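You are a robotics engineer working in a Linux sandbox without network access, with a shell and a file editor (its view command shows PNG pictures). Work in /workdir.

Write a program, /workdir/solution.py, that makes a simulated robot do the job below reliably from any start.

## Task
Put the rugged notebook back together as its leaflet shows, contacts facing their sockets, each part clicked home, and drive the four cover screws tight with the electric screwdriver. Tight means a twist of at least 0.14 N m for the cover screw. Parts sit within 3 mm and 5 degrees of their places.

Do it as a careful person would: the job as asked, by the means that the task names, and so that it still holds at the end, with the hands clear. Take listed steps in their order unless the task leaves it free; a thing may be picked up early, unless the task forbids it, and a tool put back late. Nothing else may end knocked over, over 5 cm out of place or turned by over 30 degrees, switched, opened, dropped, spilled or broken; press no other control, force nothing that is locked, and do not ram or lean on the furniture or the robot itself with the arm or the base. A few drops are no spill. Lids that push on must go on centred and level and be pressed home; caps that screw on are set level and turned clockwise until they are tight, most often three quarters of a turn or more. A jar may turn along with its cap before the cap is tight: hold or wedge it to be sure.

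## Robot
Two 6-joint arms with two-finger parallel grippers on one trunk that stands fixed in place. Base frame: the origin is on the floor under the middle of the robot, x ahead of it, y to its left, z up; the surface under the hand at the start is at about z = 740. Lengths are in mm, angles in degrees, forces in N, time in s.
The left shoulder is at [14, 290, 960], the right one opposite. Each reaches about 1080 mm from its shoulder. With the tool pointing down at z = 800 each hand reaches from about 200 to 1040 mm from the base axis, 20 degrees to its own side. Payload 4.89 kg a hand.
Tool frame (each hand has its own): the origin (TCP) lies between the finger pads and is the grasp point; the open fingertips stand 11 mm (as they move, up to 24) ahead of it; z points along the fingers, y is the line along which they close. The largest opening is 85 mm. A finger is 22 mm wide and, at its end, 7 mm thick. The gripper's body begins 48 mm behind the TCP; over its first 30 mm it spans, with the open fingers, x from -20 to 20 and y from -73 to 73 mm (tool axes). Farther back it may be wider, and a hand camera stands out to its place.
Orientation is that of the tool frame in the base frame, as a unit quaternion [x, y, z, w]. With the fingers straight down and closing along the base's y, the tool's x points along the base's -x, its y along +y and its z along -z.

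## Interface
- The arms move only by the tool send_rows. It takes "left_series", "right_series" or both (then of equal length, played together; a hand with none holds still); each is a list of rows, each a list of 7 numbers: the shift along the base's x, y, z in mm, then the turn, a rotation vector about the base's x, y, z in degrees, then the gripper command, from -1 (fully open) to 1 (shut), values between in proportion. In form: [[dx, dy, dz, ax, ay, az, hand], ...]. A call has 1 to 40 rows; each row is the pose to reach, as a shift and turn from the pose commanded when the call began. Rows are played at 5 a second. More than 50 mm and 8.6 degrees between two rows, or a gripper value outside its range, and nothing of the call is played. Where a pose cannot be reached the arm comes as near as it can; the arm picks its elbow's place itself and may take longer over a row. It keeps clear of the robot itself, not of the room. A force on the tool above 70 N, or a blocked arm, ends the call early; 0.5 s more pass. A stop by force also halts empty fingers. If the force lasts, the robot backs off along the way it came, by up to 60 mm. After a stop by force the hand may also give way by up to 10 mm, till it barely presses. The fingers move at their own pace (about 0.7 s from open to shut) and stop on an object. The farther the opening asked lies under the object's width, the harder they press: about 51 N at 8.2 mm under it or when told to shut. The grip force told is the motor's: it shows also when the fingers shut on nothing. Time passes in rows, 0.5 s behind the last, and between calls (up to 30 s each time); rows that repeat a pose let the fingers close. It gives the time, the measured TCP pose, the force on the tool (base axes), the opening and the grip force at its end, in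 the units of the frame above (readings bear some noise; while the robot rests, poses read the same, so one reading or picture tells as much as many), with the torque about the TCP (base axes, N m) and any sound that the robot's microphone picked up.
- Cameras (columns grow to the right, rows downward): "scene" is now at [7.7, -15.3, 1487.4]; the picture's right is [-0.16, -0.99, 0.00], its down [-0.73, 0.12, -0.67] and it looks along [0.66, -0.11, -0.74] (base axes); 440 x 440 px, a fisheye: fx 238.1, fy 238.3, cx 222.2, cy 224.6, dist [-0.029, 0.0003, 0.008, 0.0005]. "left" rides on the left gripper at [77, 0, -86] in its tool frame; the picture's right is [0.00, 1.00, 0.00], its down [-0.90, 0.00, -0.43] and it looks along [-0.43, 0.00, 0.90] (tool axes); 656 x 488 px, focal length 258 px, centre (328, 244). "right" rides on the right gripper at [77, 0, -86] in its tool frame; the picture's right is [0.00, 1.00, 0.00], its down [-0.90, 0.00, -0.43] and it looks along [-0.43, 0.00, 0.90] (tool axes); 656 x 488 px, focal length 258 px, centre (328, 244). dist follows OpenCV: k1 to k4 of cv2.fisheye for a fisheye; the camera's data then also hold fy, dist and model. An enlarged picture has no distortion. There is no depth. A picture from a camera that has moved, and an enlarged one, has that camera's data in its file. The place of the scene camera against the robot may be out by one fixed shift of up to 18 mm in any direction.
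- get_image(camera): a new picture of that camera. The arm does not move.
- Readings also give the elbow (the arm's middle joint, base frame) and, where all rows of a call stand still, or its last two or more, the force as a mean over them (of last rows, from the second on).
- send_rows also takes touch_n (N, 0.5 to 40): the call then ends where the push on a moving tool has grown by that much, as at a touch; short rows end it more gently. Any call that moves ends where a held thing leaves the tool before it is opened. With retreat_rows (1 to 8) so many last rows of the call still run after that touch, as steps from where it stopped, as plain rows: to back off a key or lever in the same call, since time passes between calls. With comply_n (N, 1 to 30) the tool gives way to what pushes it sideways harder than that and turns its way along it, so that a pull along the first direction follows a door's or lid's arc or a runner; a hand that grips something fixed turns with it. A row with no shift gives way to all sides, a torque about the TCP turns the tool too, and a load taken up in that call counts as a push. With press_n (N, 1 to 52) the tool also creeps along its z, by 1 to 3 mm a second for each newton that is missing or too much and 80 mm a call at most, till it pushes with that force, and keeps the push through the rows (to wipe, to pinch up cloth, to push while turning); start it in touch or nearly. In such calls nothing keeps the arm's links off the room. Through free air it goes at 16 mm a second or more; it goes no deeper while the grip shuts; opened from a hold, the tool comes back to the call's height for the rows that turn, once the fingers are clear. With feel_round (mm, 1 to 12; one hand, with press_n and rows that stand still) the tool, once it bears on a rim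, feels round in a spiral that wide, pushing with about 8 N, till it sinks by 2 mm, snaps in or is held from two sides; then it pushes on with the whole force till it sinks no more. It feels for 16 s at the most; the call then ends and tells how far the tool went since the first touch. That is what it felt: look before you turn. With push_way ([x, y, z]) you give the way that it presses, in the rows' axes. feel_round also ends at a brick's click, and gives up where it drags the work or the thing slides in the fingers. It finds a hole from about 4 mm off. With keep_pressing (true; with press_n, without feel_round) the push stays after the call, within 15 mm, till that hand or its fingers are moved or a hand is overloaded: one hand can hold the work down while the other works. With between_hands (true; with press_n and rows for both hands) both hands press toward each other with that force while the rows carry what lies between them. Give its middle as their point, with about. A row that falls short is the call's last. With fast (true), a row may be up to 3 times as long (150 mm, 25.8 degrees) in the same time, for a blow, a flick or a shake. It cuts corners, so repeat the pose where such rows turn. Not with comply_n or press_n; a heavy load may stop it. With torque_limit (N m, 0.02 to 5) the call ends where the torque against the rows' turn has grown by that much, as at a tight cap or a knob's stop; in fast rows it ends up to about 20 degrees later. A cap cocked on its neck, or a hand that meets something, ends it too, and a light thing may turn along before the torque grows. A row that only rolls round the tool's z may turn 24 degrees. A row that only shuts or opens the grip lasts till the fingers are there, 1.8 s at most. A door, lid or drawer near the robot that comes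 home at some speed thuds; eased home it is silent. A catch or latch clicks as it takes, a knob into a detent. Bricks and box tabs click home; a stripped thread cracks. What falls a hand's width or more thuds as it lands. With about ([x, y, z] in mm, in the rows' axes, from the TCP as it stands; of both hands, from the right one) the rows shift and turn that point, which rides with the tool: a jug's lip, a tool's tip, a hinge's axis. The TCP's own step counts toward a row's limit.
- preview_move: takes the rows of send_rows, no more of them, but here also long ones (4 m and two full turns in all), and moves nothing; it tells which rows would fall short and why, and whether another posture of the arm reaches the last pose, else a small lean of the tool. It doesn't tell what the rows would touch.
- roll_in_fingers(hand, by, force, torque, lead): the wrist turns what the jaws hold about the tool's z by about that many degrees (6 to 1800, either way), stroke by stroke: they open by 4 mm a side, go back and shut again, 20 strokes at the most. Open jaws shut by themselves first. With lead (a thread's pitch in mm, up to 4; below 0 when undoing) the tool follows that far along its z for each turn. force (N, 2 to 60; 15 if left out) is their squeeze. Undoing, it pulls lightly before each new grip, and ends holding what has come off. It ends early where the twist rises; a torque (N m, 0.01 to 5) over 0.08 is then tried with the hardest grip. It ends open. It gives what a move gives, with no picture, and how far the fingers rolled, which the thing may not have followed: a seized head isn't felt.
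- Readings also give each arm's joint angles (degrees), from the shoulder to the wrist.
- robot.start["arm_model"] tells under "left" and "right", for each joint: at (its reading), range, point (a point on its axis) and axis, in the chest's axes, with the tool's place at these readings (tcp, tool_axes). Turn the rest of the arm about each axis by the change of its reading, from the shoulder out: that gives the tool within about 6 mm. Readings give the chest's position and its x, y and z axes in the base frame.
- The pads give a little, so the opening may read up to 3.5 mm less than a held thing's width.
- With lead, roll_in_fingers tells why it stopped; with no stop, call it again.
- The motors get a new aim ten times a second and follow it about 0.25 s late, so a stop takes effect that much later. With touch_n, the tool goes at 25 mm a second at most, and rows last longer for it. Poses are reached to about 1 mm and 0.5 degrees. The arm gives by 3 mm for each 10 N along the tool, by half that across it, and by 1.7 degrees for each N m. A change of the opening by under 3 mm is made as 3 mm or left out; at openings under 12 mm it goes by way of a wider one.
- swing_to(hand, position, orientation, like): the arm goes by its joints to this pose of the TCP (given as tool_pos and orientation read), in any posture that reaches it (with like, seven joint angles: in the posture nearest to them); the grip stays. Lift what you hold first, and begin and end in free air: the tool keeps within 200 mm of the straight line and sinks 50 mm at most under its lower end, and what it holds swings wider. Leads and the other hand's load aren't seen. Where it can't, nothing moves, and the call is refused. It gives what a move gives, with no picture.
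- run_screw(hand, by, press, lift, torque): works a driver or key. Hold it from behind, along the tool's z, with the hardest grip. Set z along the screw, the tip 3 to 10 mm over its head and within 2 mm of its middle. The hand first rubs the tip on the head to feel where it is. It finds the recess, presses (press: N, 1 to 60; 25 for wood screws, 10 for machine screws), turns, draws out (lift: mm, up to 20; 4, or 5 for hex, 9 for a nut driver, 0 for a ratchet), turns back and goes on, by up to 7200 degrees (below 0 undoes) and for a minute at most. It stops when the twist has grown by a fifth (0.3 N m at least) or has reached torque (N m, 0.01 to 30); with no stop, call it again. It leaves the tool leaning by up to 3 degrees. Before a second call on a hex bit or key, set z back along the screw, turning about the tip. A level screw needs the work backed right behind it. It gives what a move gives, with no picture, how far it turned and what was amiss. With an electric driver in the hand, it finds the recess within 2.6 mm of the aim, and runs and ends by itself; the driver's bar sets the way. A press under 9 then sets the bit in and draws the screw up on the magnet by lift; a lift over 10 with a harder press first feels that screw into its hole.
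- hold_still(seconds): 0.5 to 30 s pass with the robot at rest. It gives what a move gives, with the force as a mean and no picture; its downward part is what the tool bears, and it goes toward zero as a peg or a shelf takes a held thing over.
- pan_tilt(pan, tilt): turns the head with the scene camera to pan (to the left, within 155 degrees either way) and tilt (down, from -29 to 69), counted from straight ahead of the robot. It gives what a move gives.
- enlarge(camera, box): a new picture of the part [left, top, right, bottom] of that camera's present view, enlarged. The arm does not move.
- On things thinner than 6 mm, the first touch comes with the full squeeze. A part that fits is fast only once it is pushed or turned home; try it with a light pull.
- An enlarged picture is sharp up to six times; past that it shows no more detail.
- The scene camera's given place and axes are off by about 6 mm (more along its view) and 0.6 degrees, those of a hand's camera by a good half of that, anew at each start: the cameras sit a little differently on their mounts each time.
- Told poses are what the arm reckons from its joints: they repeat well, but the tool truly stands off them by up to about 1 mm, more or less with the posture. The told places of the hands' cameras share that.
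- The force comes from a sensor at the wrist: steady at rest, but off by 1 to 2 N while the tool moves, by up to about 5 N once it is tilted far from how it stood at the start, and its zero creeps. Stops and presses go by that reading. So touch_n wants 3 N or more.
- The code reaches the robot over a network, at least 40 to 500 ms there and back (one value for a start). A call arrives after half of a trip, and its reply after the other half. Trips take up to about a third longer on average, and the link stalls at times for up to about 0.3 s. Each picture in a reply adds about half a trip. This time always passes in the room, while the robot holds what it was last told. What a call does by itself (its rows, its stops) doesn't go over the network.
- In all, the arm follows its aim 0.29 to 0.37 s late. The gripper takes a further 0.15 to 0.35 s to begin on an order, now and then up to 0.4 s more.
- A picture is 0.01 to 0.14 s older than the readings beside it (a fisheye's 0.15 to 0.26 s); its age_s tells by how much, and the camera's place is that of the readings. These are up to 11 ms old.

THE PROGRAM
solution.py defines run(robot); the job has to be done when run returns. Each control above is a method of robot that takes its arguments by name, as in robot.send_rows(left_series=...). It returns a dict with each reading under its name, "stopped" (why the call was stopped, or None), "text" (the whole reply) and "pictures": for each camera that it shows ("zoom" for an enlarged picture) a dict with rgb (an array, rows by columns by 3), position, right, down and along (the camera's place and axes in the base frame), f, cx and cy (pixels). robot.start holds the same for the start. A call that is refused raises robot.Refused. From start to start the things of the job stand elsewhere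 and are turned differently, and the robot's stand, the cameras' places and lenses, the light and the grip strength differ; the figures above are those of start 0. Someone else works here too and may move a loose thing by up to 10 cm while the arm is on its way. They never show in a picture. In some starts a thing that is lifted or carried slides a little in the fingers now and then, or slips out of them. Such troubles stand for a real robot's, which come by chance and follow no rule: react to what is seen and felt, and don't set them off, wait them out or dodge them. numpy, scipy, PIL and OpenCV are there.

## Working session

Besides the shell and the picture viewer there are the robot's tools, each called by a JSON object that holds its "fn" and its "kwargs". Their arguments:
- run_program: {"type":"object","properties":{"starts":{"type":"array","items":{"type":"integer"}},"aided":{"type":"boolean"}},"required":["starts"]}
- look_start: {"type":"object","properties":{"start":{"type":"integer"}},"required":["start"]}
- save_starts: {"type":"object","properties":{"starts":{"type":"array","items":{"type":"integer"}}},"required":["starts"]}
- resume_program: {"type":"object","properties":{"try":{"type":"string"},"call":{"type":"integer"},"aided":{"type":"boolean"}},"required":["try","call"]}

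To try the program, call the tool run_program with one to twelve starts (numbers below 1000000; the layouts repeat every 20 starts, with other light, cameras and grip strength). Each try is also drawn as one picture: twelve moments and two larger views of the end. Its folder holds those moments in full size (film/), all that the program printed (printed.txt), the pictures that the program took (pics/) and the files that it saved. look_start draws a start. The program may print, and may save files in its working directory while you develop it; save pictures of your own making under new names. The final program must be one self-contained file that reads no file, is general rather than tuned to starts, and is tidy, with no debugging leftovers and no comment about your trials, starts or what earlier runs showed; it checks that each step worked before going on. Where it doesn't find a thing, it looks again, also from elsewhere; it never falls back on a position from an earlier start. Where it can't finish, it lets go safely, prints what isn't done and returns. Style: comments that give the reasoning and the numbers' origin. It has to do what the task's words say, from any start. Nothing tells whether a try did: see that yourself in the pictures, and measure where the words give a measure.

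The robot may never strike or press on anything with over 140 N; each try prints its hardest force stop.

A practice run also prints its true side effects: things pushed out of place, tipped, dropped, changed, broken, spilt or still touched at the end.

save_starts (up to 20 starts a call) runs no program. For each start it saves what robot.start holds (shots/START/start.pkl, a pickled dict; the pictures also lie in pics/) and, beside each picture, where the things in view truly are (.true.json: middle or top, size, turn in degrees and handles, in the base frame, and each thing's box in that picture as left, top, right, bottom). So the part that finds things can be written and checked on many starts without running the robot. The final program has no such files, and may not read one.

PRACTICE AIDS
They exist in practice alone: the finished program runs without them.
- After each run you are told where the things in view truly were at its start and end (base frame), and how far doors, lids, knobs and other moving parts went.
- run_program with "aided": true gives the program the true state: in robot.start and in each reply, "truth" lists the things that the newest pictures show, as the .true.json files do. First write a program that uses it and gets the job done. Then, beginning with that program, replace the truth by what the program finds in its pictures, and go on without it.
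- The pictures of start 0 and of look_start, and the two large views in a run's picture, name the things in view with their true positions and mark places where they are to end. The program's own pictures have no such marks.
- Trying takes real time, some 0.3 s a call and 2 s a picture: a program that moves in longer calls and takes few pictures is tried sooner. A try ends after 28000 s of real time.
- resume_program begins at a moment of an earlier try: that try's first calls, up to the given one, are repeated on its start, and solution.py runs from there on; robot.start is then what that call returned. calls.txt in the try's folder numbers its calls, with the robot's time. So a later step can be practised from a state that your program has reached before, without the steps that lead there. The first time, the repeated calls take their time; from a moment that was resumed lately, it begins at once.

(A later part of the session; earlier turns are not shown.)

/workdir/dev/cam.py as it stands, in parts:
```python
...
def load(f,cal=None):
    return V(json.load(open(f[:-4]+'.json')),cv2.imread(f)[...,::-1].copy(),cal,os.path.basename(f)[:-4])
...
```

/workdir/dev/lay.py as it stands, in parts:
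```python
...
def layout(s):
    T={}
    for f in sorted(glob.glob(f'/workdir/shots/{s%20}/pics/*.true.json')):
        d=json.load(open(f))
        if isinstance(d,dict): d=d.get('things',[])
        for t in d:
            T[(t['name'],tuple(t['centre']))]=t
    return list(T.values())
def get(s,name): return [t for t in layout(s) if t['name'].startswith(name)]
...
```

```bash
cd /workdir; ls; ls runs | head -60; cat dev/lib.py; cat dev/cam.py; cat dev/lay.py; cat dev/mont.py; cat dev/crop.py
```

```text
dev
pics
runs
shots
solution.py
start0
002_start1
003_start5
004_start5
005_start3
006_start1
006_start12
006_start3
007_start3
008_start3
009_start3
010_start3
011_start3
012_start3
013_start3
014_start3
015_start3
016_start3
017_start3
018_start3
019_start3
020_start3
021_start3
022_start3
023_start3
024_start3
025_start3
026_start0
026_start10
026_start14
026_start16
026_start18
026_start2
026_start4
026_start5
026_start7
026_start9
import numpy as np, pickle, cv2
from scipy.spatial.transform import Rotation as Rot
DOWN=Rot.from_quat([0,1,0,0])
CAM=np.array([77.,0,-86])
def Rz(a): return Rot.from_euler('z',a,degrees=True)
def Ry(a): return Rot.from_euler('y',a,degrees=True)
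def Rx(a): return Rot.from_euler('x',a,degrees=True)
class B:
    def __init__(s,robot):
        s.r=robot; s.st=robot.start; s.g={h:min(1,max(-1,1-2*s.st[h+'_width']/85)) if s.st[h+'_grip_force']<5 else 1 for h in('left','right')}; s.n=0; s.log=[]; s.C={}
    def p(s,h): return np.array(s.st[h+'_tool_pos'])
    def R(s,h): return Rot.from_quat(s.st[h+'_orientation'])
    def truth(s,name,pic):
        pass
    def show(s,h,tag=''):
        st=s.st
        extra=[l for l in st['text'].split('\n') if not l.startswith(('left_','right_','chest','head','t:')) and 'joints allow' not in l]
        print(file=open('log.txt','a'),*(tag,'t',st['t'],h,st[h+'_tool_pos'],np.round((s.R(h)*DOWN.inv()).as_euler('xyz',degrees=True),1).tolist(),'F',st[h+'_wrist_force'],'T',st[h+'_torque'],'w',st[h+'_width'],'g',st[h+'_grip_force'],'|',(st['stopped'] or '')[:60],[e for e in extra if not e.startswith('stopped')] or ''))
    def go(s,h,p=None,R=None,w=None,v=40,va=7,hold=0,tag='',**kw):
        p0,R0=s.C.get(h) or (s.p(h),s.R(h))
        d=np.zeros(3) if p is None else np.array(p)-p0; rv=np.zeros(3) if R is None else (R*R0.inv()).as_rotvec(degrees=True)
        if w is not None: s.g[h]=1-2*w/85
        n=int(max(np.linalg.norm(d)/v,np.linalg.norm(rv)/va))+1
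        rows=[list(d*k/n)+list(rv*k/n)+[s.g[h]] for k in range(1,n+1)]
        rows+= [rows[-1]]*hold
        s.st=s.r.send_rows(**{h+'_series':rows},**kw)
        s.C[h]=None if s.st['stopped'] or kw else (p0+d,Rot.from_rotvec(rv,degrees=True)*R0)
        if s.C[h]: tag+=' e'+str(np.round(s.p(h)-s.C[h][0],1))
        if s.C[h] and np.linalg.norm(s.p(h)-s.C[h][0])>1.3: s.C[h]=None
        s.show(h,tag); return s.st
    def rel(s,h,d=(0,0,0),rv=(0,0,0),n=1,w=None,hold=0,tag='',**kw):
        if w is not None: s.g[h]=1-2*w/85
        rows=[list(np.array(d,float)*k/n)+list(np.array(rv,float)*k/n)+[s.g[h]] for k in range(1,n+1)]
        rows+= [rows[-1]]*hold
        s.C[h]=None
        s.st=s.r.send_rows(**{h+'_series':rows},**kw); s.show(h,tag); return s.st
    def call(s,name,h,tag='',**kw):
        s.C[h]=None
        s.st=getattr(s.r,name)(**kw); s.show(h,tag); return s.st
    def camat(s,h,c,R,**kw):
        return s.go(h,np.array(c)-R.apply(CAM),R,**kw)
    def pic(s,h):
        r=s.r.get_image(camera=h); s.last=r['pictures'][h]; return s.last
    def zoom(s,h,P,k,cam=None):
        R=s.R(h); c=s.p(h)+R.apply(CAM); d=R.inv().apply(np.array(P)-c)
        z=d@[-.429,0,.903]; u=328+258*d[1]/z; v=244+258*(d@[-.903,0,-.429])/z
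        w,hh=328/k,244/k
        u=np.clip(u,w,656-w);v=np.clip(v,hh,488-hh)
        r=s.r.enlarge(camera=h,box=[int(round(x)) for x in (u-w,v-hh,u+w,v+hh)]); return r['pictures']['zoom']
import numpy as np, cv2, json, glob, os
from scipy.spatial.transform import Rotation as Rot
from scipy.optimize import least_squares
class V:
    def __init__(s,d,rgb,cal=None,name=''):
        s.d=d; s.rgb=rgb; s.name=name
        A=np.array([d['right'],d['down'],d['along']],float); U,_,W=np.linalg.svd(A); s.R0=U@W; s.c0=np.array(d['position'],float)
        s.set(np.zeros(7) if cal is None else cal)
    def set(s,cal):
        s.c=s.c0+s.R0.T@cal[:3]; s.R=Rot.from_rotvec(np.radians(cal[3:6])).as_matrix()@s.R0
        s.f=s.d['f']*(1+(cal[6] if len(cal)>6 else 0)/100); s.cx=s.d['cx']-.5; s.cy=s.d['cy']-.5
        return s
    def proj(s,P):
        q=(np.asarray(P,float)-s.c)@s.R.T
        return np.stack([s.cx+s.f*q[...,0]/q[...,2],s.cy+s.f*q[...,1]/q[...,2]],-1)
    def ray(s,uv):
        uv=np.asarray(uv,float)
        return np.stack([(uv[...,0]-s.cx)/s.f,(uv[...,1]-s.cy)/s.f,np.ones(uv.shape[:-1])],-1)@s.R
    def onz(s,uv,z):
        r=s.ray(uv); return s.c+r*((z-s.c[2])/r[...,2])[...,None]
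    def plane(s,o,eu,ev,nu,nv):
        U,W=np.meshgrid(np.arange(nu),np.arange(nv))
        uv=s.proj(np.asarray(o,float)+U[...,None]*np.asarray(eu,float)+W[...,None]*np.asarray(ev,float)).astype(np.float32)
        return cv2.remap(s.rgb,uv[...,0],uv[...,1],cv2.INTER_CUBIC)
def load(f,cal=None):
    return V(json.load(open(f[:-4]+'.json')),cv2.imread(f)[...,::-1].copy(),cal,os.path.basename(f)[:-4])
def tri(vs,uvs):
    A=np.zeros((3,3));b=np.zeros(3)
    for v,uv in zip(vs,uvs):
        r=v.ray(uv);r/=np.linalg.norm(r);M=np.eye(3)-np.outer(r,r);A+=M;b+=M@v.c
    return np.linalg.solve(A,b)
def gridview(v,o,ex,ey,xr,yr,s,step=10,gamma=1.):
    """picture with +ex up and +ey left, ticks in mm"""
    o=np.asarray(o,float);ex=np.asarray(ex,float);ey=np.asarray(ey,float)
    im=v.plane(o+xr[1]*ex+yr[1]*ey,-ey/s,-ex/s,int((yr[1]-yr[0])*s),int((xr[1]-xr[0])*s))[...,::-1].copy()
    im=(255*(im/255.)**gamma).astype(np.uint8)
    ov=im.copy()
    for x in range(int(np.ceil(xr[0]/step)*step),int(xr[1])+1,step):
        r=int(round((xr[1]-x)*s)); cv2.line(ov,(0,r),(im.shape[1],r),(255,0,255),1); cv2.putText(im,str(x),(0,r-2),0,0.4,(0,255,255),1);cv2.putText(ov,str(x),(0,r-2),0,0.4,(0,255,255),1)
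    for y in range(int(np.ceil(yr[0]/step)*step),int(yr[1])+1,step):
        c=int(round((yr[1]-y)*s)); cv2.line(ov,(c,0),(c,im.shape[0]),(255,0,255),1); cv2.putText(im,str(y),(c+2,10),0,0.4,(0,255,255),1);cv2.putText(ov,str(y),(c+2,10),0,0.4,(0,255,255),1)
    return cv2.addWeighted(im,0.65,ov,0.35,0)
import json,glob,numpy as np
def layout(s):
    T={}
    for f in sorted(glob.glob(f'/workdir/shots/{s%20}/pics/*.true.json')):
        d=json.load(open(f))
        if isinstance(d,dict): d=d.get('things',[])
        for t in d:
            T[(t['name'],tuple(t['centre']))]=t
    return list(T.values())
def get(s,name): return [t for t in layout(s) if t['name'].startswith(name)]
if __name__=='__main__':
    import cv2
    ims=[]
    for s in range(20):
        im=np.full((400,480,3),255,np.uint8)
        P=lambda p:(int(240-p[1]/3.2),int(400-(p[0]-100)/3))
        for t in layout(s):
            if 'size' not in t: continue
            a=np.radians(t['yaw']); sx,sy=t['size'][:2]
            if t.get('tilt')==90: sy=t['size'][2]
            if 'drive' in t['name']: sx,sy=130,146
            e=np.array([[np.cos(a),np.sin(a)],[-np.sin(a),np.cos(a)]])
            c=np.array(t['centre'][:2]); pts=[P(c+i*sx/2*e[0]+j*sy/2*e[1]) for i,j in((1,1),(1,-1),(-1,-1),(-1,1))]
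            col=(0,0,255) if t['foot_top_z'][1]>900 else (0,128,255) if t['foot_top_z'][1]>795 else (0,0,0)
            cv2.polylines(im,[np.array(pts)],True,col,1)
            if t['name']!='cover screw': cv2.putText(im,t['name'].split()[-1][:4],P(c),0,.3,(255,0,0))
        cv2.putText(im,str(s),(5,15),0,.6,(0,0,0)); cv2.rectangle(im,(0,0),(479,399),(0,0,0))
        ims.append(im)
    from mont import mont
    mont(ims,4,'/tmp/m.png')
import sys,cv2,numpy as np
def mont(ims,cols,out=None):
    h=max(i.shape[0] for i in ims);w=max(i.shape[1] for i in ims)
    rows=(len(ims)+cols-1)//cols
    M=np.zeros((rows*h,cols*w,3),np.uint8)
    for k,i in enumerate(ims):
        if i.ndim==2: i=cv2.cvtColor(i,cv2.COLOR_GRAY2BGR)
        M[k//cols*h:k//cols*h+i.shape[0],k%cols*w:k%cols*w+i.shape[1]]=i
    if out: cv2.imwrite(out,M)
    return M
if __name__=='__main__':
    out,cols,rot=sys.argv[1],int(sys.argv[2]),int(sys.argv[3])
    ims=[cv2.imread(f) for f in sys.argv[4:]]
    if rot: ims=[i[::-1,::-1].copy() for i in ims]
    for i,f in zip(ims,sys.argv[4:]): cv2.putText(i,f.split('/')[-1][:-4],(3,14),0,0.5,(0,255,255),1)
    mont(ims,cols,out)
import sys,cv2
sys.path.insert(0,'/workdir/dev')
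from mont import mont
out,cols,x0,y0,x1,y1,s=sys.argv[1],int(sys.argv[2]),*map(int,sys.argv[3:7]),float(sys.argv[7])
ims=[]
for f in sys.argv[8:]:
    i=cv2.resize(cv2.imread(f)[y0:y1,x0:x1],None,fx=s,fy=s,interpolation=cv2.INTER_CUBIC)
    cv2.putText(i,f.split('/')[-1][:-4],(3,14),0,0.5,(0,255,255),1); ims.append(i)
mont(ims,cols,out)
```

```bash
cd /workdir; cat solution.py; for s in 0 2 4 5 16 18; do echo == $s; grep -i -B1 -E "reach|stopped" runs/026_start$s/log.txt | cut -c1-300 | head -12; done
```

```text
import sys; sys.path.insert(0,'/workdir/dev')
from lib import *
def run(robot):
    b=B(robot); out=[]; T={}
    def keep(tag,h,r,key):
        p=r['pictures'][key]
        for t in r.get('truth',[]):
            if t['name']=='cover screw': T.setdefault('screws',{})[tuple(t['centre'])]=t
            else: T[t['name']]=t
        out.append(dict(tag=tag,h=h,pic=p,tcp=b.p(h),quat=b.st[h+'_orientation'],truth=r.get('truth')))
    def wide(tag,h): keep(tag,h,robot.get_image(camera=h),h)
    def box(tag,h,bx): keep(tag,h,robot.enlarge(camera=h,box=bx),'zoom')
    def zoom(tag,h,P,k):
        R=b.R(h); c=b.p(h)+R.apply(CAM); d=R.inv().apply(np.array(P)-c)
        z=d@[-.429,0,.903]; u=328+258*d[1]/z; v=244+258*(d@[-.903,0,-.429])/z
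        w,hh=328/k,244/k
        u=np.clip(u,w,656-w);v=np.clip(v,hh,488-hh)
        box(tag,h,[int(round(x)) for x in (u-w,v-hh,u+w,v+hh)])
    for h,y in (('left',230),('right',-290)):
        p=b.p(h); b.go(h,[p[0],p[1],1114],v=48); b.camat(h,[520,y,1200],DOWN,v=48,hold=1); wide('first',h)
    N=np.array(T['rugged notebook']['centre'],float); Bc=N+[0,-64,0]; Bc[2]=777
    def cal(h):
        for yaw,tilt,H,k in ((0,0,270,1.9),(90,0,250,1.8),(0,25,260,1.9),(-90,0,250,1.8),(0,-20,240,1.7),(0,0,190,1.35)):
            R=Rz(yaw)*Ry(tilt)*DOWN
            a=np.radians(8-tilt)
            c=Bc+Rz(yaw).apply([-H*np.tan(a),0,H])
            b.camat(h,c,R,v=48,va=8.4,hold=1); zoom(f'cal',h,Bc,k)
    def look(h,name,P,yaw,zg,w,k1,k2):
        R=Rz(yaw)*DOWN
        p=b.p(h); b.go(h,[p[0],p[1],1010],v=48,w=85)
        b.camat(h,[P[0]-50,P[1],1096],DOWN,v=48,va=8.4,hold=1); zoom(name+'1',h,P,k1)
        b.go(h,[P[0],P[1],1010],R,v=48,va=8.4,w=w)
        b.go(h,[P[0],P[1],zg],R,v=48,hold=1); zoom(name+'2',h,P,k2)
    sym=lambda a:(a+90)%180-90
    for h,dy in (('left',250),('right',-300)):
        b.camat(h,[N[0]-50,N[1]+dy,1200],DOWN,v=48,hold=1); wide('zonew',h); box('zone',h,[135,0,521,287])
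        if h=='left': b.go(h,[450,520,1114],v=48)
    h='right'; cal(h)
    t=T['vented base cover']; look(h,'cover',t['centre'],sym(t['yaw']+90),860,85,2,1.1)
    t=T['blue screw stand']; look(h,'stand',t['centre'][:2]+[760],0,860,85,5,2.7)
    t=T['electric cross screwdriver']; look(h,'driver',t['centre'][:2]+[960],sym(t['yaw']),1005,85,4,2.5)
    b.go(h,[450,-520,1114],DOWN,v=48)
    h='left'; b.go(h,[*Bc[:2],1050],v=48); cal(h)
    t=T['short memory module']; look(h,'memory',t['centre'],sym(t['yaw']+90),820,44,6,4)
    t=T['tabbed hard disk']; look(h,'disk',t['centre'],sym(t['yaw']),830,85,5,2.5)
    t=T['flat battery pack']; look(h,'battery',t['centre'],sym(t['yaw']),830,85,4,2)
    t=T['modular optical drive']; look(h,'drive',t['centre'],sym(t['yaw']),860,85,3,1.6)
    pickle.dump((T,out),open('survey.pkl','wb'))
== 0
 e[-0.3  0.1  0.8] t 46.4 right [850.5, -412.1, 1010.8] [0.0, -0.1, 0.0] F [-0.1, -0.1, -1.1] T [0.01, 0.03, -0.03] w 85.2 g 0.0 |  
 e[-2.5 -5.  -0.9] t 48.5 right [899.5, -175.0, 1009.1] [-0.1, -0.2, 0.0] F [-0.1, 0.0, -0.5] T [0.01, -0.01, -0.02] w 85.2 g 0.0 |  ['right hand out of reach, approached as far as the arm can: row 6 (row 6: joint 3 at its end (1 is at the shoulder); short by 6.0 mm and 0.0 degrees)']
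--
 e[-1.2  0.3 -0.9] t 56.5 right [448.8, -519.7, 1113.1] [-0.1, 0.1, -0.1] F [0.3, 0.0, -0.8] T [-0.02, 0.07, -0.02] w 85.2 g 0.0 |  
 e[-6.1 16.   0.8] t 60.7 left [683.9, -168.0, 1050.8] [0.0, -0.2, -0.1] F [-0.5, -0.3, -0.5] T [0.05, -0.07, -0.01] w 85.2 g 0.0 |  ['left hand out of reach, approached as far as the arm can: row 16 (row 16: joint 3 at its end (1 is at the shoulder); short by 17.0 mm and 0.0 degrees)']
 e[-26.7  10.6  48.6] t 61.8 left [702.4, -173.4, 1009.6] [-0.1, -0.2, -0.1] F [-0.4, -0.2, 0.3] T [0.02, -0.06, 0.01] w 85.2 g 0.0 |  ['left hand out of reach, approached as far as the arm can: row 2 (row 2: joint 3 at its end (1 is at the shoulder); short by 23.0 mm and 0.0 degrees)']
 e[ 0.7 -1.2  0.7] t 65.2 left [690.7, -143.3, 941.7] [-0.1, -0.2, 90.2] F [0.2, -0.6, -0.1] T [0.09, 0.01, 0.0] w 85.2 g 0.1 |  
 e[-74.5  27.7   9.7] t 67.3 left [728.4, -156.3, 936.2] [4.5, 8.3, 59.6] F [0.2, -0.1, 0.1] T [0.01, 0.02, 0.01] w 85.2 g 0.0 |  ['left hand out of reach, approached as far as the arm can: row 5 (row 5: joint 3 at its end (1 is at the shoulder); short by 9.0 mm and 6.0 degrees)']
 e[34.  66.2 -4.7] t 68.7 left [724.0, -159.7, 936.3] [3.1, 8.3, 48.4] F [0.2, -0.3, 0.4] T [0.06, 0.01, 0.0] w 85.2 g 0.1 |  ['left hand out of reach, approached as far as the arm can: row 2 (row 2: joint 3 at its end (1 is at the shoulder); short by 4.0 mm and 6.0 degrees)']
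--
 e[ 0.   0.2 -0.6] t 73.1 left [740.3, -183.8, 880.4] [0.0, 0.2, 0.0] F [0.2, -0.5, -0.4] T [0.11, 0.01, 0.01] w 85.2 g 0.2 |  
 e[  -2.1    1.1 -108.8] t 74.5 left [738.2, -182.7, 901.2] [-0.1, -0.3, 0.0] F [0.0, -0.3, -0.5] T [0.04, -0.01, 0.01] w 85.2 g 0.1 |  ['left hand out of reach, approached as far as the arm can: row 1 (row 1: joint 3 at its end (1 is at the shoulder); short by 22.0 mm and 0.0 degrees)']
== 2
 e[-0.8  0.3  0.4] t 55.6 right [813.6, -401.4, 1010.4] [-0.1, 0.1, -0.3] F [-0.1, -0.2, 0.1] T [0.01, -0.04, -0.01] w 85.1 g 0.1 |  
 e[ -9.4 -24.5  -0.3] t 58.2 right [891.6, -150.5, 1009.7] [-0.0, -0.1, 0.3] F [-0.1, -0.6, 0.4] T [0.08, -0.04, 0.01] w 85.1 g 0.0 |  ['right hand out of reach, approached as far as the arm can: row 7 (row 7: joint 3 at its end (1 is at the shoulder); short by 27.0 mm and 0.0 degrees)']
--
 e[-0.2  0.5 -0.1] t 67.4 right [449.8, -519.5, 1113.9] [0.1, 0.0, -0.1] F [0.2, -0.5, 0.0] T [0.07, 0.02, 0.02] w 85.1 g 0.0 |  
 e[-5.7 17.   1. ] t 71.8 left [684.3, -167.0, 1051.0] [-0.1, -0.1, 0.0] F [0.7, 0.4, 0.4] T [-0.03, 0.08, -0.03] w 85.1 g 0.2 |  ['left hand out of reach, approached as far as the arm can: row 16 (row 16: joint 3 at its end (1 is at the shoulder); short by 18.0 mm and 0.0 degrees)']
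 e[-26.5  10.7  49.2] t 73.2 left [702.6, -173.3, 1010.2] [-0.2, -0.2, 0.0] F [0.3, 0.5, 0.8] T [-0.03, 0.05, -0.02] w 85.1 g 0.0 |  ['left hand out of reach, approached as far as the arm can: row 2 (row 2: joint 3 at its end (1 is at the shoulder); short by 23.0 mm and 0.0 degrees)']
 e[-0.2 -0.1  0.1] t 78.0 left [689.8, -142.2, 941.1] [0.2, -0.2, 89.8] F [-0.1, -0.2, -0.3] T [0.08, -0.01, 0.0] w 85.1 g 0.0 |  
 e[-74.8  28.2   9.5] t 80.4 left [728.1, -155.8, 936.0] [4.3, 8.4, 59.4] F [0.5, 0.2, 0.1] T [-0.01, 0.07, 0.0] w 85.1 g 0.1 |  ['left hand out of reach, approached as far as the arm can: row 5 (row 5: joint 3 at its end (1 is at the shoulder); short by 9.0 mm and 6.0 degrees)']
 e[33.3 65.7 -5.1] t 82.2 left [723.3, -160.2, 935.9] [3.1, 8.4, 48.2] F [0.2, 0.1, -0.6] T [-0.01, 0.03, -0.01] w 85.1 g 0.1 |  ['left hand out of reach, approached as far as the arm can: row 2 (row 2: joint 3 at its end (1 is at the shoulder); short by 4.0 mm and 6.0 degrees)']
--
 e[-1.   0.3 -0.3] t 87.8 left [739.3, -183.7, 880.7] [-0.1, 0.0, 0.1] F [-0.1, 0.2, 0.1] T [-0.03, -0.04, -0.01] w 85.1 g 0.0 |  
 e[  -0.8    1.2 -108.2] t 89.6 left [738.5, -182.5, 901.8] [-0.3, -0.2, 0.1] F [0.4, 0.2, -0.6] T [0.01, 0.06, -0.02] w 85.1 g 0.1 |  ['left hand out of reach, approached as far as the arm can: row 1 (row 1: joint 3 at its end (1 is at the shoulder); short by 22.0 mm and 0.0 degrees)']
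== 4
 e[ 0.2 -0.3  0. ] t 19.6 right [690.2, -42.4, 941.0] [-0.1, 0.1, 90.2] F [0.1, -0.7, 0.1] T [0.1, -0.01, 0.01] w 85.2 g 0.1 |  
 e[-17.4   4.5   1.3] t 23.0 right [785.5, -79.5, 927.8] [2.5, 21.5, 13.9] F [0.5, 0.2, 0.0] T [-0.06, 0.06, 0.0] w 85.2 g 0.1 |  ['right hand out of reach, approached as far as the arm can: row 11 (row 11: joint 3 at its end (1 is at the shoulder); short by 9.0 mm and 6.0 degrees)']
--
 e[-0.4  0.3  0.1] t 51.3 right [872.1, -230.4, 1010.1] [0.1, 0.1, 0.0] F [0.1, -0.5, -0.2] T [0.08, 0.0, 0.01] w 85.2 g 0.0 |  
 e[ -22.2 -105.3   -0.7] t 52.8 right [888.8, -141.3, 1009.3] [0.1, -0.1, -0.0] F [0.6, -0.8, -0.4] T [0.11, 0.06, -0.01] w 85.2 g 0.0 |  ['right hand out of reach, approached as far as the arm can: row 3 (row 3: joint 3 at its end (1 is at the shoulder); short by 29.0 mm and 0.0 degrees)']
 e[  2.8 -94.9  -1.3] t 54.6 right [886.8, -130.9, 1008.7] [0.6, -0.3, -7.8] F [0.3, 0.0, -0.1] T [0.02, 0.03, 0.0] w 85.2 g 0.0 |  ['right hand out of reach, approached as far as the arm can: row 2 (row 2: joint 3 at its end (1 is at the shoulder); short by 12.0 mm and 8.0 degrees)']
 e[  0.6 -84.5   3.3] t 55.9 right [884.6, -120.5, 1008.3] [0.6, -0.4, -14.4] F [0.2, -0.5, -0.2] T [0.06, 0.0, 0.01] w 85.2 g 0.1 |  ['right hand out of reach, approached as far as the arm can: row 2 (row 2: joint 3 at its end (1 is at the shoulder); short by 11.0 mm and 7.0 degrees)']
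--
 e[ 0.  -0.5  0.5] t 70.6 left [690.0, -42.6, 941.5] [0.0, 0.2, 90.2] F [1.1, 0.3, 0.3] T [-0.04, 0.15, 0.0] w 85.2 g 0.0 |  
 e[-45.3  16.6   4.9] t 73.4 left [757.6, -67.4, 931.4] [4.8, 15.5, 36.1] F [-1.0, 0.4, 0.4] T [-0.04, -0.13, 0.06] w 85.2 g 0.1 |  ['left hand out of reach, approached as far as the arm can: row 8 (row 8: joint 3 at its end (1 is at the shoulder); short by 8.0 mm and 5.0 degrees)']
== 5
 e[ 0.  -0.2  0.6] t 16.9 right [640.0, 57.7, 941.6] [0.0, 0.2, 90.2] F [0.3, 0.0, 0.1] T [-0.01, 0.03, 0.01] w 85.3 g 0.0 |  
 e[-18.1   6.3   1.9] t 20.0 right [734.8, 22.3, 928.4] [2.9, 21.3, 14.7] F [0.5, -1.2, 0.2] T [0.19, 0.04, -0.06] w 85.3 g 0.1 |  ['right hand out of reach, approached as far as the arm can: row 11 (row 11: joint 3 at its end (1 is at the shoulder); short by 9.0 mm and 6.0 degrees)']
--
 e[ 0.   0.  -0.1] t 39.0 right [563.4, -231.6, 1009.9] [-0.1, 0.1, 86.7] F [-0.1, -0.2, -0.5] T [0.01, -0.01, 0.0] w 85.3 g 0.0 |  
 e[-47.3 -19.2  -1. ] t 41.7 right [875.7, -109.2, 1009.0] [-0.2, 0.0, 10.9] F [0.3, -0.6, 0.0] T [0.08, 0.03, 0.02] w 85.3 g 0.0 |  ['right hand out of reach, approached as far as the arm can: row 10 (row 10: joint 3 at its end (1 is at the shoulder); short by 16.0 mm and 3.0 degrees)']
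 e[-19.4 -17.4  -0.6] t 42.8 right [876.6, -107.4, 1009.4] [0.3, -0.3, 9.9] F [0.4, -0.7, 0.1] T [0.11, 0.05, 0.01] w 85.3 g 0.1 |  ['right hand out of reach, approached as far as the arm can: row 1 (row 1: joint 3 at its end (1 is at the shoulder); short by 12.0 mm and 4.0 degrees)']
 e[ 0.1 -0.2 -0.9] t 44.5 right [896.1, -90.2, 859.1] [-0.3, 0.3, 0.3] F [0.1, -0.1, -0.2] T [0.0, -0.01, 0.03] w 85.3 g 0.0 |  
 e[ -1.5  -0.4 -73.3] t 46.0 right [894.6, -90.6, 936.7] [-0.1, -0.1, 0.3] F [0.1, -0.1, 0.5] T [0.03, 0.02, 0.01] w 85.3 g 0.0 |  ['right hand out of reach, approached as far as the arm can: row 3 (row 3: joint 3 at its end (1 is at the shoulder); short by 36.0 mm and 0.0 degrees)']
 e[  28.8 -129.1  -68.7] t 46.9 right [891.8, -83.1, 941.3] [-0.2, -0.5, 0.2] F [0.8, -0.3, -0.3] T [0.05, 0.1, -0.01] w 85.3 g 0.1 |  ['right hand out of reach, approached as far as the arm can: row 1 (row 1: joint 3 at its end (1 is at the shoulder); short by 30.0 mm and 0.0 degrees)']
 e[  42.6 -104.   -55.6] t 48.4 right [878.6, -58.0, 954.4] [0.3, -0.6, -16.3] F [0.0, -0.3, -0.2] T [0.05, 0.01, -0.02] w 85.3 g 0.1 |  ['right hand out of reach, approached as far as the arm can: row 3 (row 3: joint 3 at its end (1 is at the shoulder); short by 16.0 mm and 8.0 degrees)']
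 e[ 34.2 -88.9 -43.9] t 49.5 right [870.2, -42.9, 961.1] [0.4, -0.7, -26.0] F [0.0, -0.2, 0.3] T [0.04, -0.02, -0.01] w 85.3 g 0.1 |  ['right hand out of reach, approached as far as the arm can: row 2 (row 2: joint 3 at its end (1 is at the shoulder); short by 7.0 mm and 3.0 degrees)']
== 16
 e[ 0.2  0.2 -0.3] t 21.9 right [640.2, 58.1, 940.7] [0.0, 0.2, 90.0] F [-0.9, 0.1, 0.3] T [0.01, -0.15, 0.0] w 85.2 g 0.2 |  
 e[-17.5   5.6   1.7] t 25.8 right [735.4, 21.6, 928.2] [2.9, 21.5, 14.3] F [-2.7, 0.7, -1.1] T [-0.07, -0.3, 0.06] w 85.2 g 0.1 |  ['right hand out of reach, approached as far as the arm can: row 11 (row 11: joint 3 at its end (1 is at the shoulder); short by 9.0 mm and 6.0 degrees)']
--
 e[-0.1  0.   0.5] t 56.3 right [819.5, -182.9, 1010.5] [-0.1, 0.0, 0.1] F [0.1, -0.3, -0.5] T [0.05, 0.01, -0.02] w 85.2 g 0.1 |  
 e[-19.  -47.7  -0.5] t 58.2 right [860.0, -67.7, 1009.5] [-0.1, -0.2, 0.2] F [-0.1, -0.4, 0.1] T [0.07, -0.03, -0.01] w 85.2 g 0.0 |  ['right hand out of reach, approached as far as the arm can: row 3 (row 3: joint 3 at its end (1 is at the shoulder); short by 8.0 mm and 0.0 degrees)']
 e[  4.  -32.7  -1. ] t 60.6 right [856.0, -52.7, 1009.0] [0.5, -0.2, -23.7] F [0.2, 0.5, -0.5] T [-0.04, 0.03, 0.01] w 85.2 g 0.0 |  ['right hand out of reach, approached as far as the arm can: row 4 (row 4: joint 3 at its end (1 is at the shoulder); short by 6.0 mm and 8.0 degrees)']
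 e[  0.2 -21.8   1.6] t 62.1 right [852.2, -41.8, 1006.6] [0.6, -0.4, -40.5] F [-0.1, -0.6, 0.6] T [0.11, -0.04, 0.01] w 85.2 g 0.0 |  ['right hand out of reach, approached as far as the arm can: row 3 (row 3: joint 3 at its end (1 is at the shoulder); short by 4.0 mm and 3.0 degrees)']
--
 e[ 0.3 -0.1  0.2] t 78.5 left [640.3, 57.8, 941.2] [-0.3, 0.2, 89.8] F [0.2, -0.7, -0.2] T [0.12, 0.03, 0.02] w 85.2 g 0.1 |  
 e[-2.7  0.9 -0.2] t 82.4 left [750.2, 16.9, 926.3] [-0.0, 24.7, 1.4] F [-0.9, 1.7, -0.2] T [-0.25, -0.14, 0.1] w 85.2 g 0.1 |  ['left hand out of reach, approached as far as the arm can: row 12 (row 12: joint 3 at its end (1 is at the shoulder); short by 3.0 mm and 2.0 degrees)']
== 18
 e[-0.1  0.1  0.3] t 46.6 right [877.4, -380.9, 1010.3] [0.2, -0.1, -0.0] F [-0.1, -0.1, -0.5] T [0.0, 0.0, -0.01] w 85.3 g 0.0 |  
 e[-27.1 -57.4  -0.1] t 48.3 right [922.9, -279.4, 1009.9] [0.2, -0.1, -0.0] F [-0.1, 0.1, -0.2] T [-0.04, 0.0, 0.0] w 85.3 g 0.0 |  ['right hand out of reach, approached as far as the arm can: row 3 (row 3: joint 3 at its end (1 is at the shoulder); short by 20.0 mm and 0.0 degrees)']
 e[ -2.6 -35.1  -1.6] t 50.2 right [920.4, -257.1, 1008.4] [0.3, -0.3, -35.4] F [0.0, -0.1, -0.1] T [-0.01, -0.03, -0.01] w 85.3 g 0.1 |  ['right hand out of reach, approached as far as the arm can: row 5 (row 5: joint 3 at its end (1 is at the shoulder); short by 5.0 mm and 5.0 degrees)']
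 e[ -3.5 -20.7   1.4] t 51.7 right [919.5, -242.7, 1006.4] [0.4, -0.3, -59.4] F [-0.1, 0.0, 0.1] T [0.0, -0.05, -0.01] w 85.3 g 0.1 |  ['right hand out of reach, approached as far as the arm can: row 4 (row 4: joint 3 at its end (1 is at the shoulder); short by 4.0 mm and 3.0 degrees)']
 e[-0.7  1.5 -0.2] t 55.3 right [449.3, -518.5, 1113.8] [0.0, 0.1, 0.2] F [-0.1, 0.2, -0.2] T [-0.03, -0.01, -0.04] w 85.3 g 0.0 |  
 e[-6.1 15.5  0.6] t 59.4 left [683.9, -168.5, 1050.6] [-0.1, -0.1, 0.0] F [-0.1, 0.2, -0.5] T [-0.06, -0.02, 0.01] w 85.3 g 0.0 |  ['left hand out of reach, approached as far as the arm can: row 16 (row 16: joint 3 at its end (1 is at the shoulder); short by 17.0 mm and 0.0 degrees)']
 e[-26.2  10.2  48.8] t 60.5 left [702.9, -173.8, 1009.8] [-0.2, -0.2, 0.0] F [-0.6, 0.2, 0.1] T [-0.03, -0.07, -0.01] w 85.3 g 0.1 |  ['left hand out of reach, approached as far as the arm can: row 2 (row 2: joint 3 at its end (1 is at the shoulder); short by 23.0 mm and 0.0 degrees)']
 e[-0.1 -0.7  1.1] t 63.7 left [689.9, -142.8, 942.1] [-0.2, -0.2, 89.8] F [-0.4, 0.0, 0.2] T [-0.02, -0.05, 0.0] w 85.3 g 0.1 |  
 e[-74.8  27.6   9.4] t 65.5 left [728.1, -156.4, 935.9] [4.5, 8.1, 59.4] F [-0.3, -0.9, -0.2] T [0.1, -0.06, -0.01] w 85.3 g 0.0 |  ['left hand out of reach, approached as far as the arm can: row 5 (row 5: joint 3 at its end (1 is at the shoulder); short by 9.0 mm and 6.0 degrees)']
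 e[33.6 65.7 -4.8] t 66.8 left [723.6, -160.2, 936.2] [3.1, 8.3, 48.3] F [0.0, -0.6, -0.1] T [0.06, 0.01, -0.01] w 85.3 g 0.1 |  ['left hand out of reach, approached as far as the arm can: row 2 (row 2: joint 3 at its end (1 is at the shoulder); short by 4.0 mm and 6.0 degrees)']
--
 e[-0.2  0.5 -1. ] t 71.0 left [740.1, -183.5, 880.0] [0.1, -0.0, 0.1] F [0.2, -0.1, -0.3] T [0.0, 0.01, -0.01] w 85.3 g 0.1 |  
```

```bash
cd /workdir; python3 -c "
import pickle,numpy as np,sys
sys.path.insert(0,'dev')
from lay import *
st=pickle.load(open('shots/0/start.pkl','rb'))
import json
print(json.dumps(st['arm_model'],default=lambda o:np.array(o).tolist())[:3000])
for s in range(20):
    st=pickle.load(open(f'shots/{s}/start.pkl','rb'))
    f=lambda n:[(np.round(t['centre'][:2]).astype(int).tolist(),round(t['yaw'])) for t in get(s,n)][:1]
    print(s,st['chest position'],'N',f('rugged'),'drv',f('electric'),'stand',f('blue screw'),'cov',f('vented'),'mem',f('short mem'),'dsk',f('tabbed'),'bat',f('flat bat'),'opt',f('modular'))
"

```

```text
{"left": {"at": [19.29, 18.02, 0.0, 87.64, 105.72, 89.82, 19.24], "range": [[-170.0, 170.0], [-95.0, 112.0], [0.0, 0.0], [2.0, 164.0], [-66.0, 273.0], [-170.0, 170.0], [-175.0, 175.0]], "point": [[60.0, 420.0, 0.0], [14.4, 289.7, 0.0], [14.4, 289.7, 0.0], [181.8, 370.0, 404.1], [538.1, 245.3, 298.3], [496.1, 125.4, 298.3], [590.5, 92.1, 198.5]], "axis": [[0.0, 0.0, -1.0], [0.3303, 0.9439, 0.0], [0.0, 0.0, 0.0], [0.3303, 0.9439, 0.0], [-0.3303, -0.9439, 0.0], [0.9439, -0.3303, 0.0011], [0.0, 0.0033, 1.0]], "slides": [false, false, false, false, false, false, false], "tcp": [590.5, 91.6, 56.4], "tool_axes": [[-1.0, 0.0007, 0.0], [0.0007, 1.0, -0.0033], [0.0, -0.0033, -1.0]]}, "right": {"at": [-13.37, 2.21, 0.0, 111.02, 113.14, 90.06, -13.44], "range":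 [[-170.0, 170.0], [-95.0, 112.0], [0.0, 0.0], [2.0, 164.0], [-66.0, 273.0], [-170.0, 170.0], [-175.0, 175.0]], "point": [[60.0, -420.0, 0.0], [91.9, -285.7, 0.0], [91.9, -285.7, 0.0], [77.6, -417.0, 424.7], [428.0, -500.3, 270.0], [457.4, -376.7, 270.0], [554.5, -399.9, 169.9]], "axis": [[0.0, 0.0, 1.0], [0.2313, 0.9729, 0.0], [0.0, 0.0, 0.0], [0.2313, 0.9729, 0.0], [-0.2313, -0.9729, 0.0], [-0.9729, 0.2313, 0.0017], [-0.0018, -0.0006, -1.0]], "slides": [false, false, false, false, false, false, false], "tcp": [554.3, -400.0, 27.8], "tool_axes": [[-1.0, -0.0012, 0.0018], [-0.0012, 1.0, -0.0006], [-0.0018, -0.0006, -1.0]]}}
0 [0.0, 0.0, 960.0] N [([690, -120], -90)] drv [([875, -170], -88)] stand [([851, -412], -88)] cov [([641, -426], -86)] mem [([841, 93], -94)] dsk [([832, 223], -82)] bat [([549, 237], -91)] opt [([686, 190], 160)]Traceback (most recent call last):
  File "<string>", line 11, in <module>
    print(s,st['chest position'],'N',f('rugged'),'drv',f('electric'),'stand',f('blue screw'),'cov',f('vented'),'mem',f('short mem'),'dsk',f('tabbed'),'bat',f('flat bat'),'opt',f('modular'))
                                                       ~^^^^^^^^^^^^
  File "<string>", line 10, in <lambda>
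    f=lambda n:[(np.round(t['centre'][:2]).astype(int).tolist(),round(t['yaw'])) for t in get(s,n)][:1]
                                                                      ~^^^^^^^
KeyError: 'yaw'
```

```bash
cd /workdir; python3 dev/lay.py 2>&1 | tail -1; cd dev && python3 lay.py; python3 -c "
from lay import *
for t in layout(4): print({k:v for k,v in t.items() if k not in('box',)})
" | cut -c1-250
```

```text
{'name': 'short memory module', 'centre': [848.0, 222.0, 756.0], 'size': [30.0, 68.0, 4.0], 'yaw': -73.0, 'tilt': 0, 'foot_top_z': [754.0, 758.0]}
{'name': 'tabbed hard disk', 'centre': [763.0, 394.0, 749.0], 'size': [100.0, 70.0, 19.0], 'yaw': -176.0, 'tilt': 0, 'foot_top_z': [740.0, 759.0]}
{'name': 'flat battery pack', 'centre': [584.0, 313.0, 748.0], 'size': [130.0, 54.0, 17.0], 'yaw': -95.0, 'tilt': 0, 'foot_top_z': [740.0, 757.0]}
{'name': 'modular optical drive', 'centre': [710.0, 252.0, 771.0], 'size': [130.0, 23.0, 146.0], 'yaw': 178.0, 'tilt': 90, 'foot_top_z': [759.0, 782.0]}
{'name': 'vented base cover', 'centre': [653.0, -355.0, 747.0], 'size': [186.0, 216.0, 14.0], 'yaw': -25.0, 'tilt': 0, 'foot_top_z': [740.0, 754.0]}
{'name': 'cover screw', 'centre': [871.0, -246.0, 752.0], 'size': [9.0, 9.0, 16.0], 'yaw': -99.0, 'tilt': 0, 'foot_top_z': [744.0, 760.0]}
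{'name': 'cover screw', 'centre': [866.0, -275.0, 752.0], 'size': [9.0, 9.0, 16.0], 'yaw': -99.0, 'tilt': 0, 'foot_top_z': [744.0, 760.0]}
{'name': 'electric cross screwdriver', 'centre': [884.0, -36.0, 899.0], 'size': [42.0, 42.0, 134.0], 'yaw': -70.0, 'tilt': 0, 'foot_top_z': [832.0, 966.0]}
{'name': 'blue screw stand', 'centre': [873.0, -231.0, 745.0], 'size': [122.0, 30.0, 10.0], 'yaw': -99.0, 'tilt': 0, 'foot_top_z': [740.0, 750.0]}
{'name': 'way bar (green end pushed in: it drives in; red: o', 'centre': [879.0, -38.0, 848.0], 'moves': 'slides', 'axis': [-0.94, -0.35, -0.01], 'now': 5.0, 'shut_open': [-5.0, 5.0]}
{'name': 'cooler fan', 'centre': [640.0, 505.0, 748.0], 'size': [60.0, 50.0, 16.0], 'yaw': -90.0, 'tilt': 0, 'foot_top_z': [740.0, 756.0]}
{'name': 'boot stick', 'centre': [570.0, 560.0, 767.0], 'size': [18.0, 9.0, 45.0], 'yaw': -90.0, 'tilt': 0, 'foot_top_z': [745.0, 790.0]}
{'name': 'electric cross screwdriver shaft', 'centre': [884.0, -36.0, 795.0], 'moves': 'turns', 'axis': [-0.01, 0.0, 1.0], 'pivot': [885.0, -36.0, 746.0], 'now': 0.0, 'shut_open': [0.0, 360.0]}
{'name': 'rugged notebook', 'centre': [690.0, -20.0, 765.0], 'size': [340.0, 240.0, 50.0], 'yaw': -90.0, 'tilt': 0, 'foot_top_z': [740.0, 790.0]}
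{'name': 'foam rib', 'centre': [848.0, 222.0, 747.0], 'size': [40.0, 80.0, 14.0], 'yaw': -73.0, 'tilt': 0, 'foot_top_z': [740.0, 754.0]}
{'name': 'tool block', 'centre': [884.0, -36.0, 775.0], 'size': [105.0, 70.0, 70.0], 'yaw': -70.0, 'tilt': 0, 'foot_top_z': [740.0, 810.0]}
```

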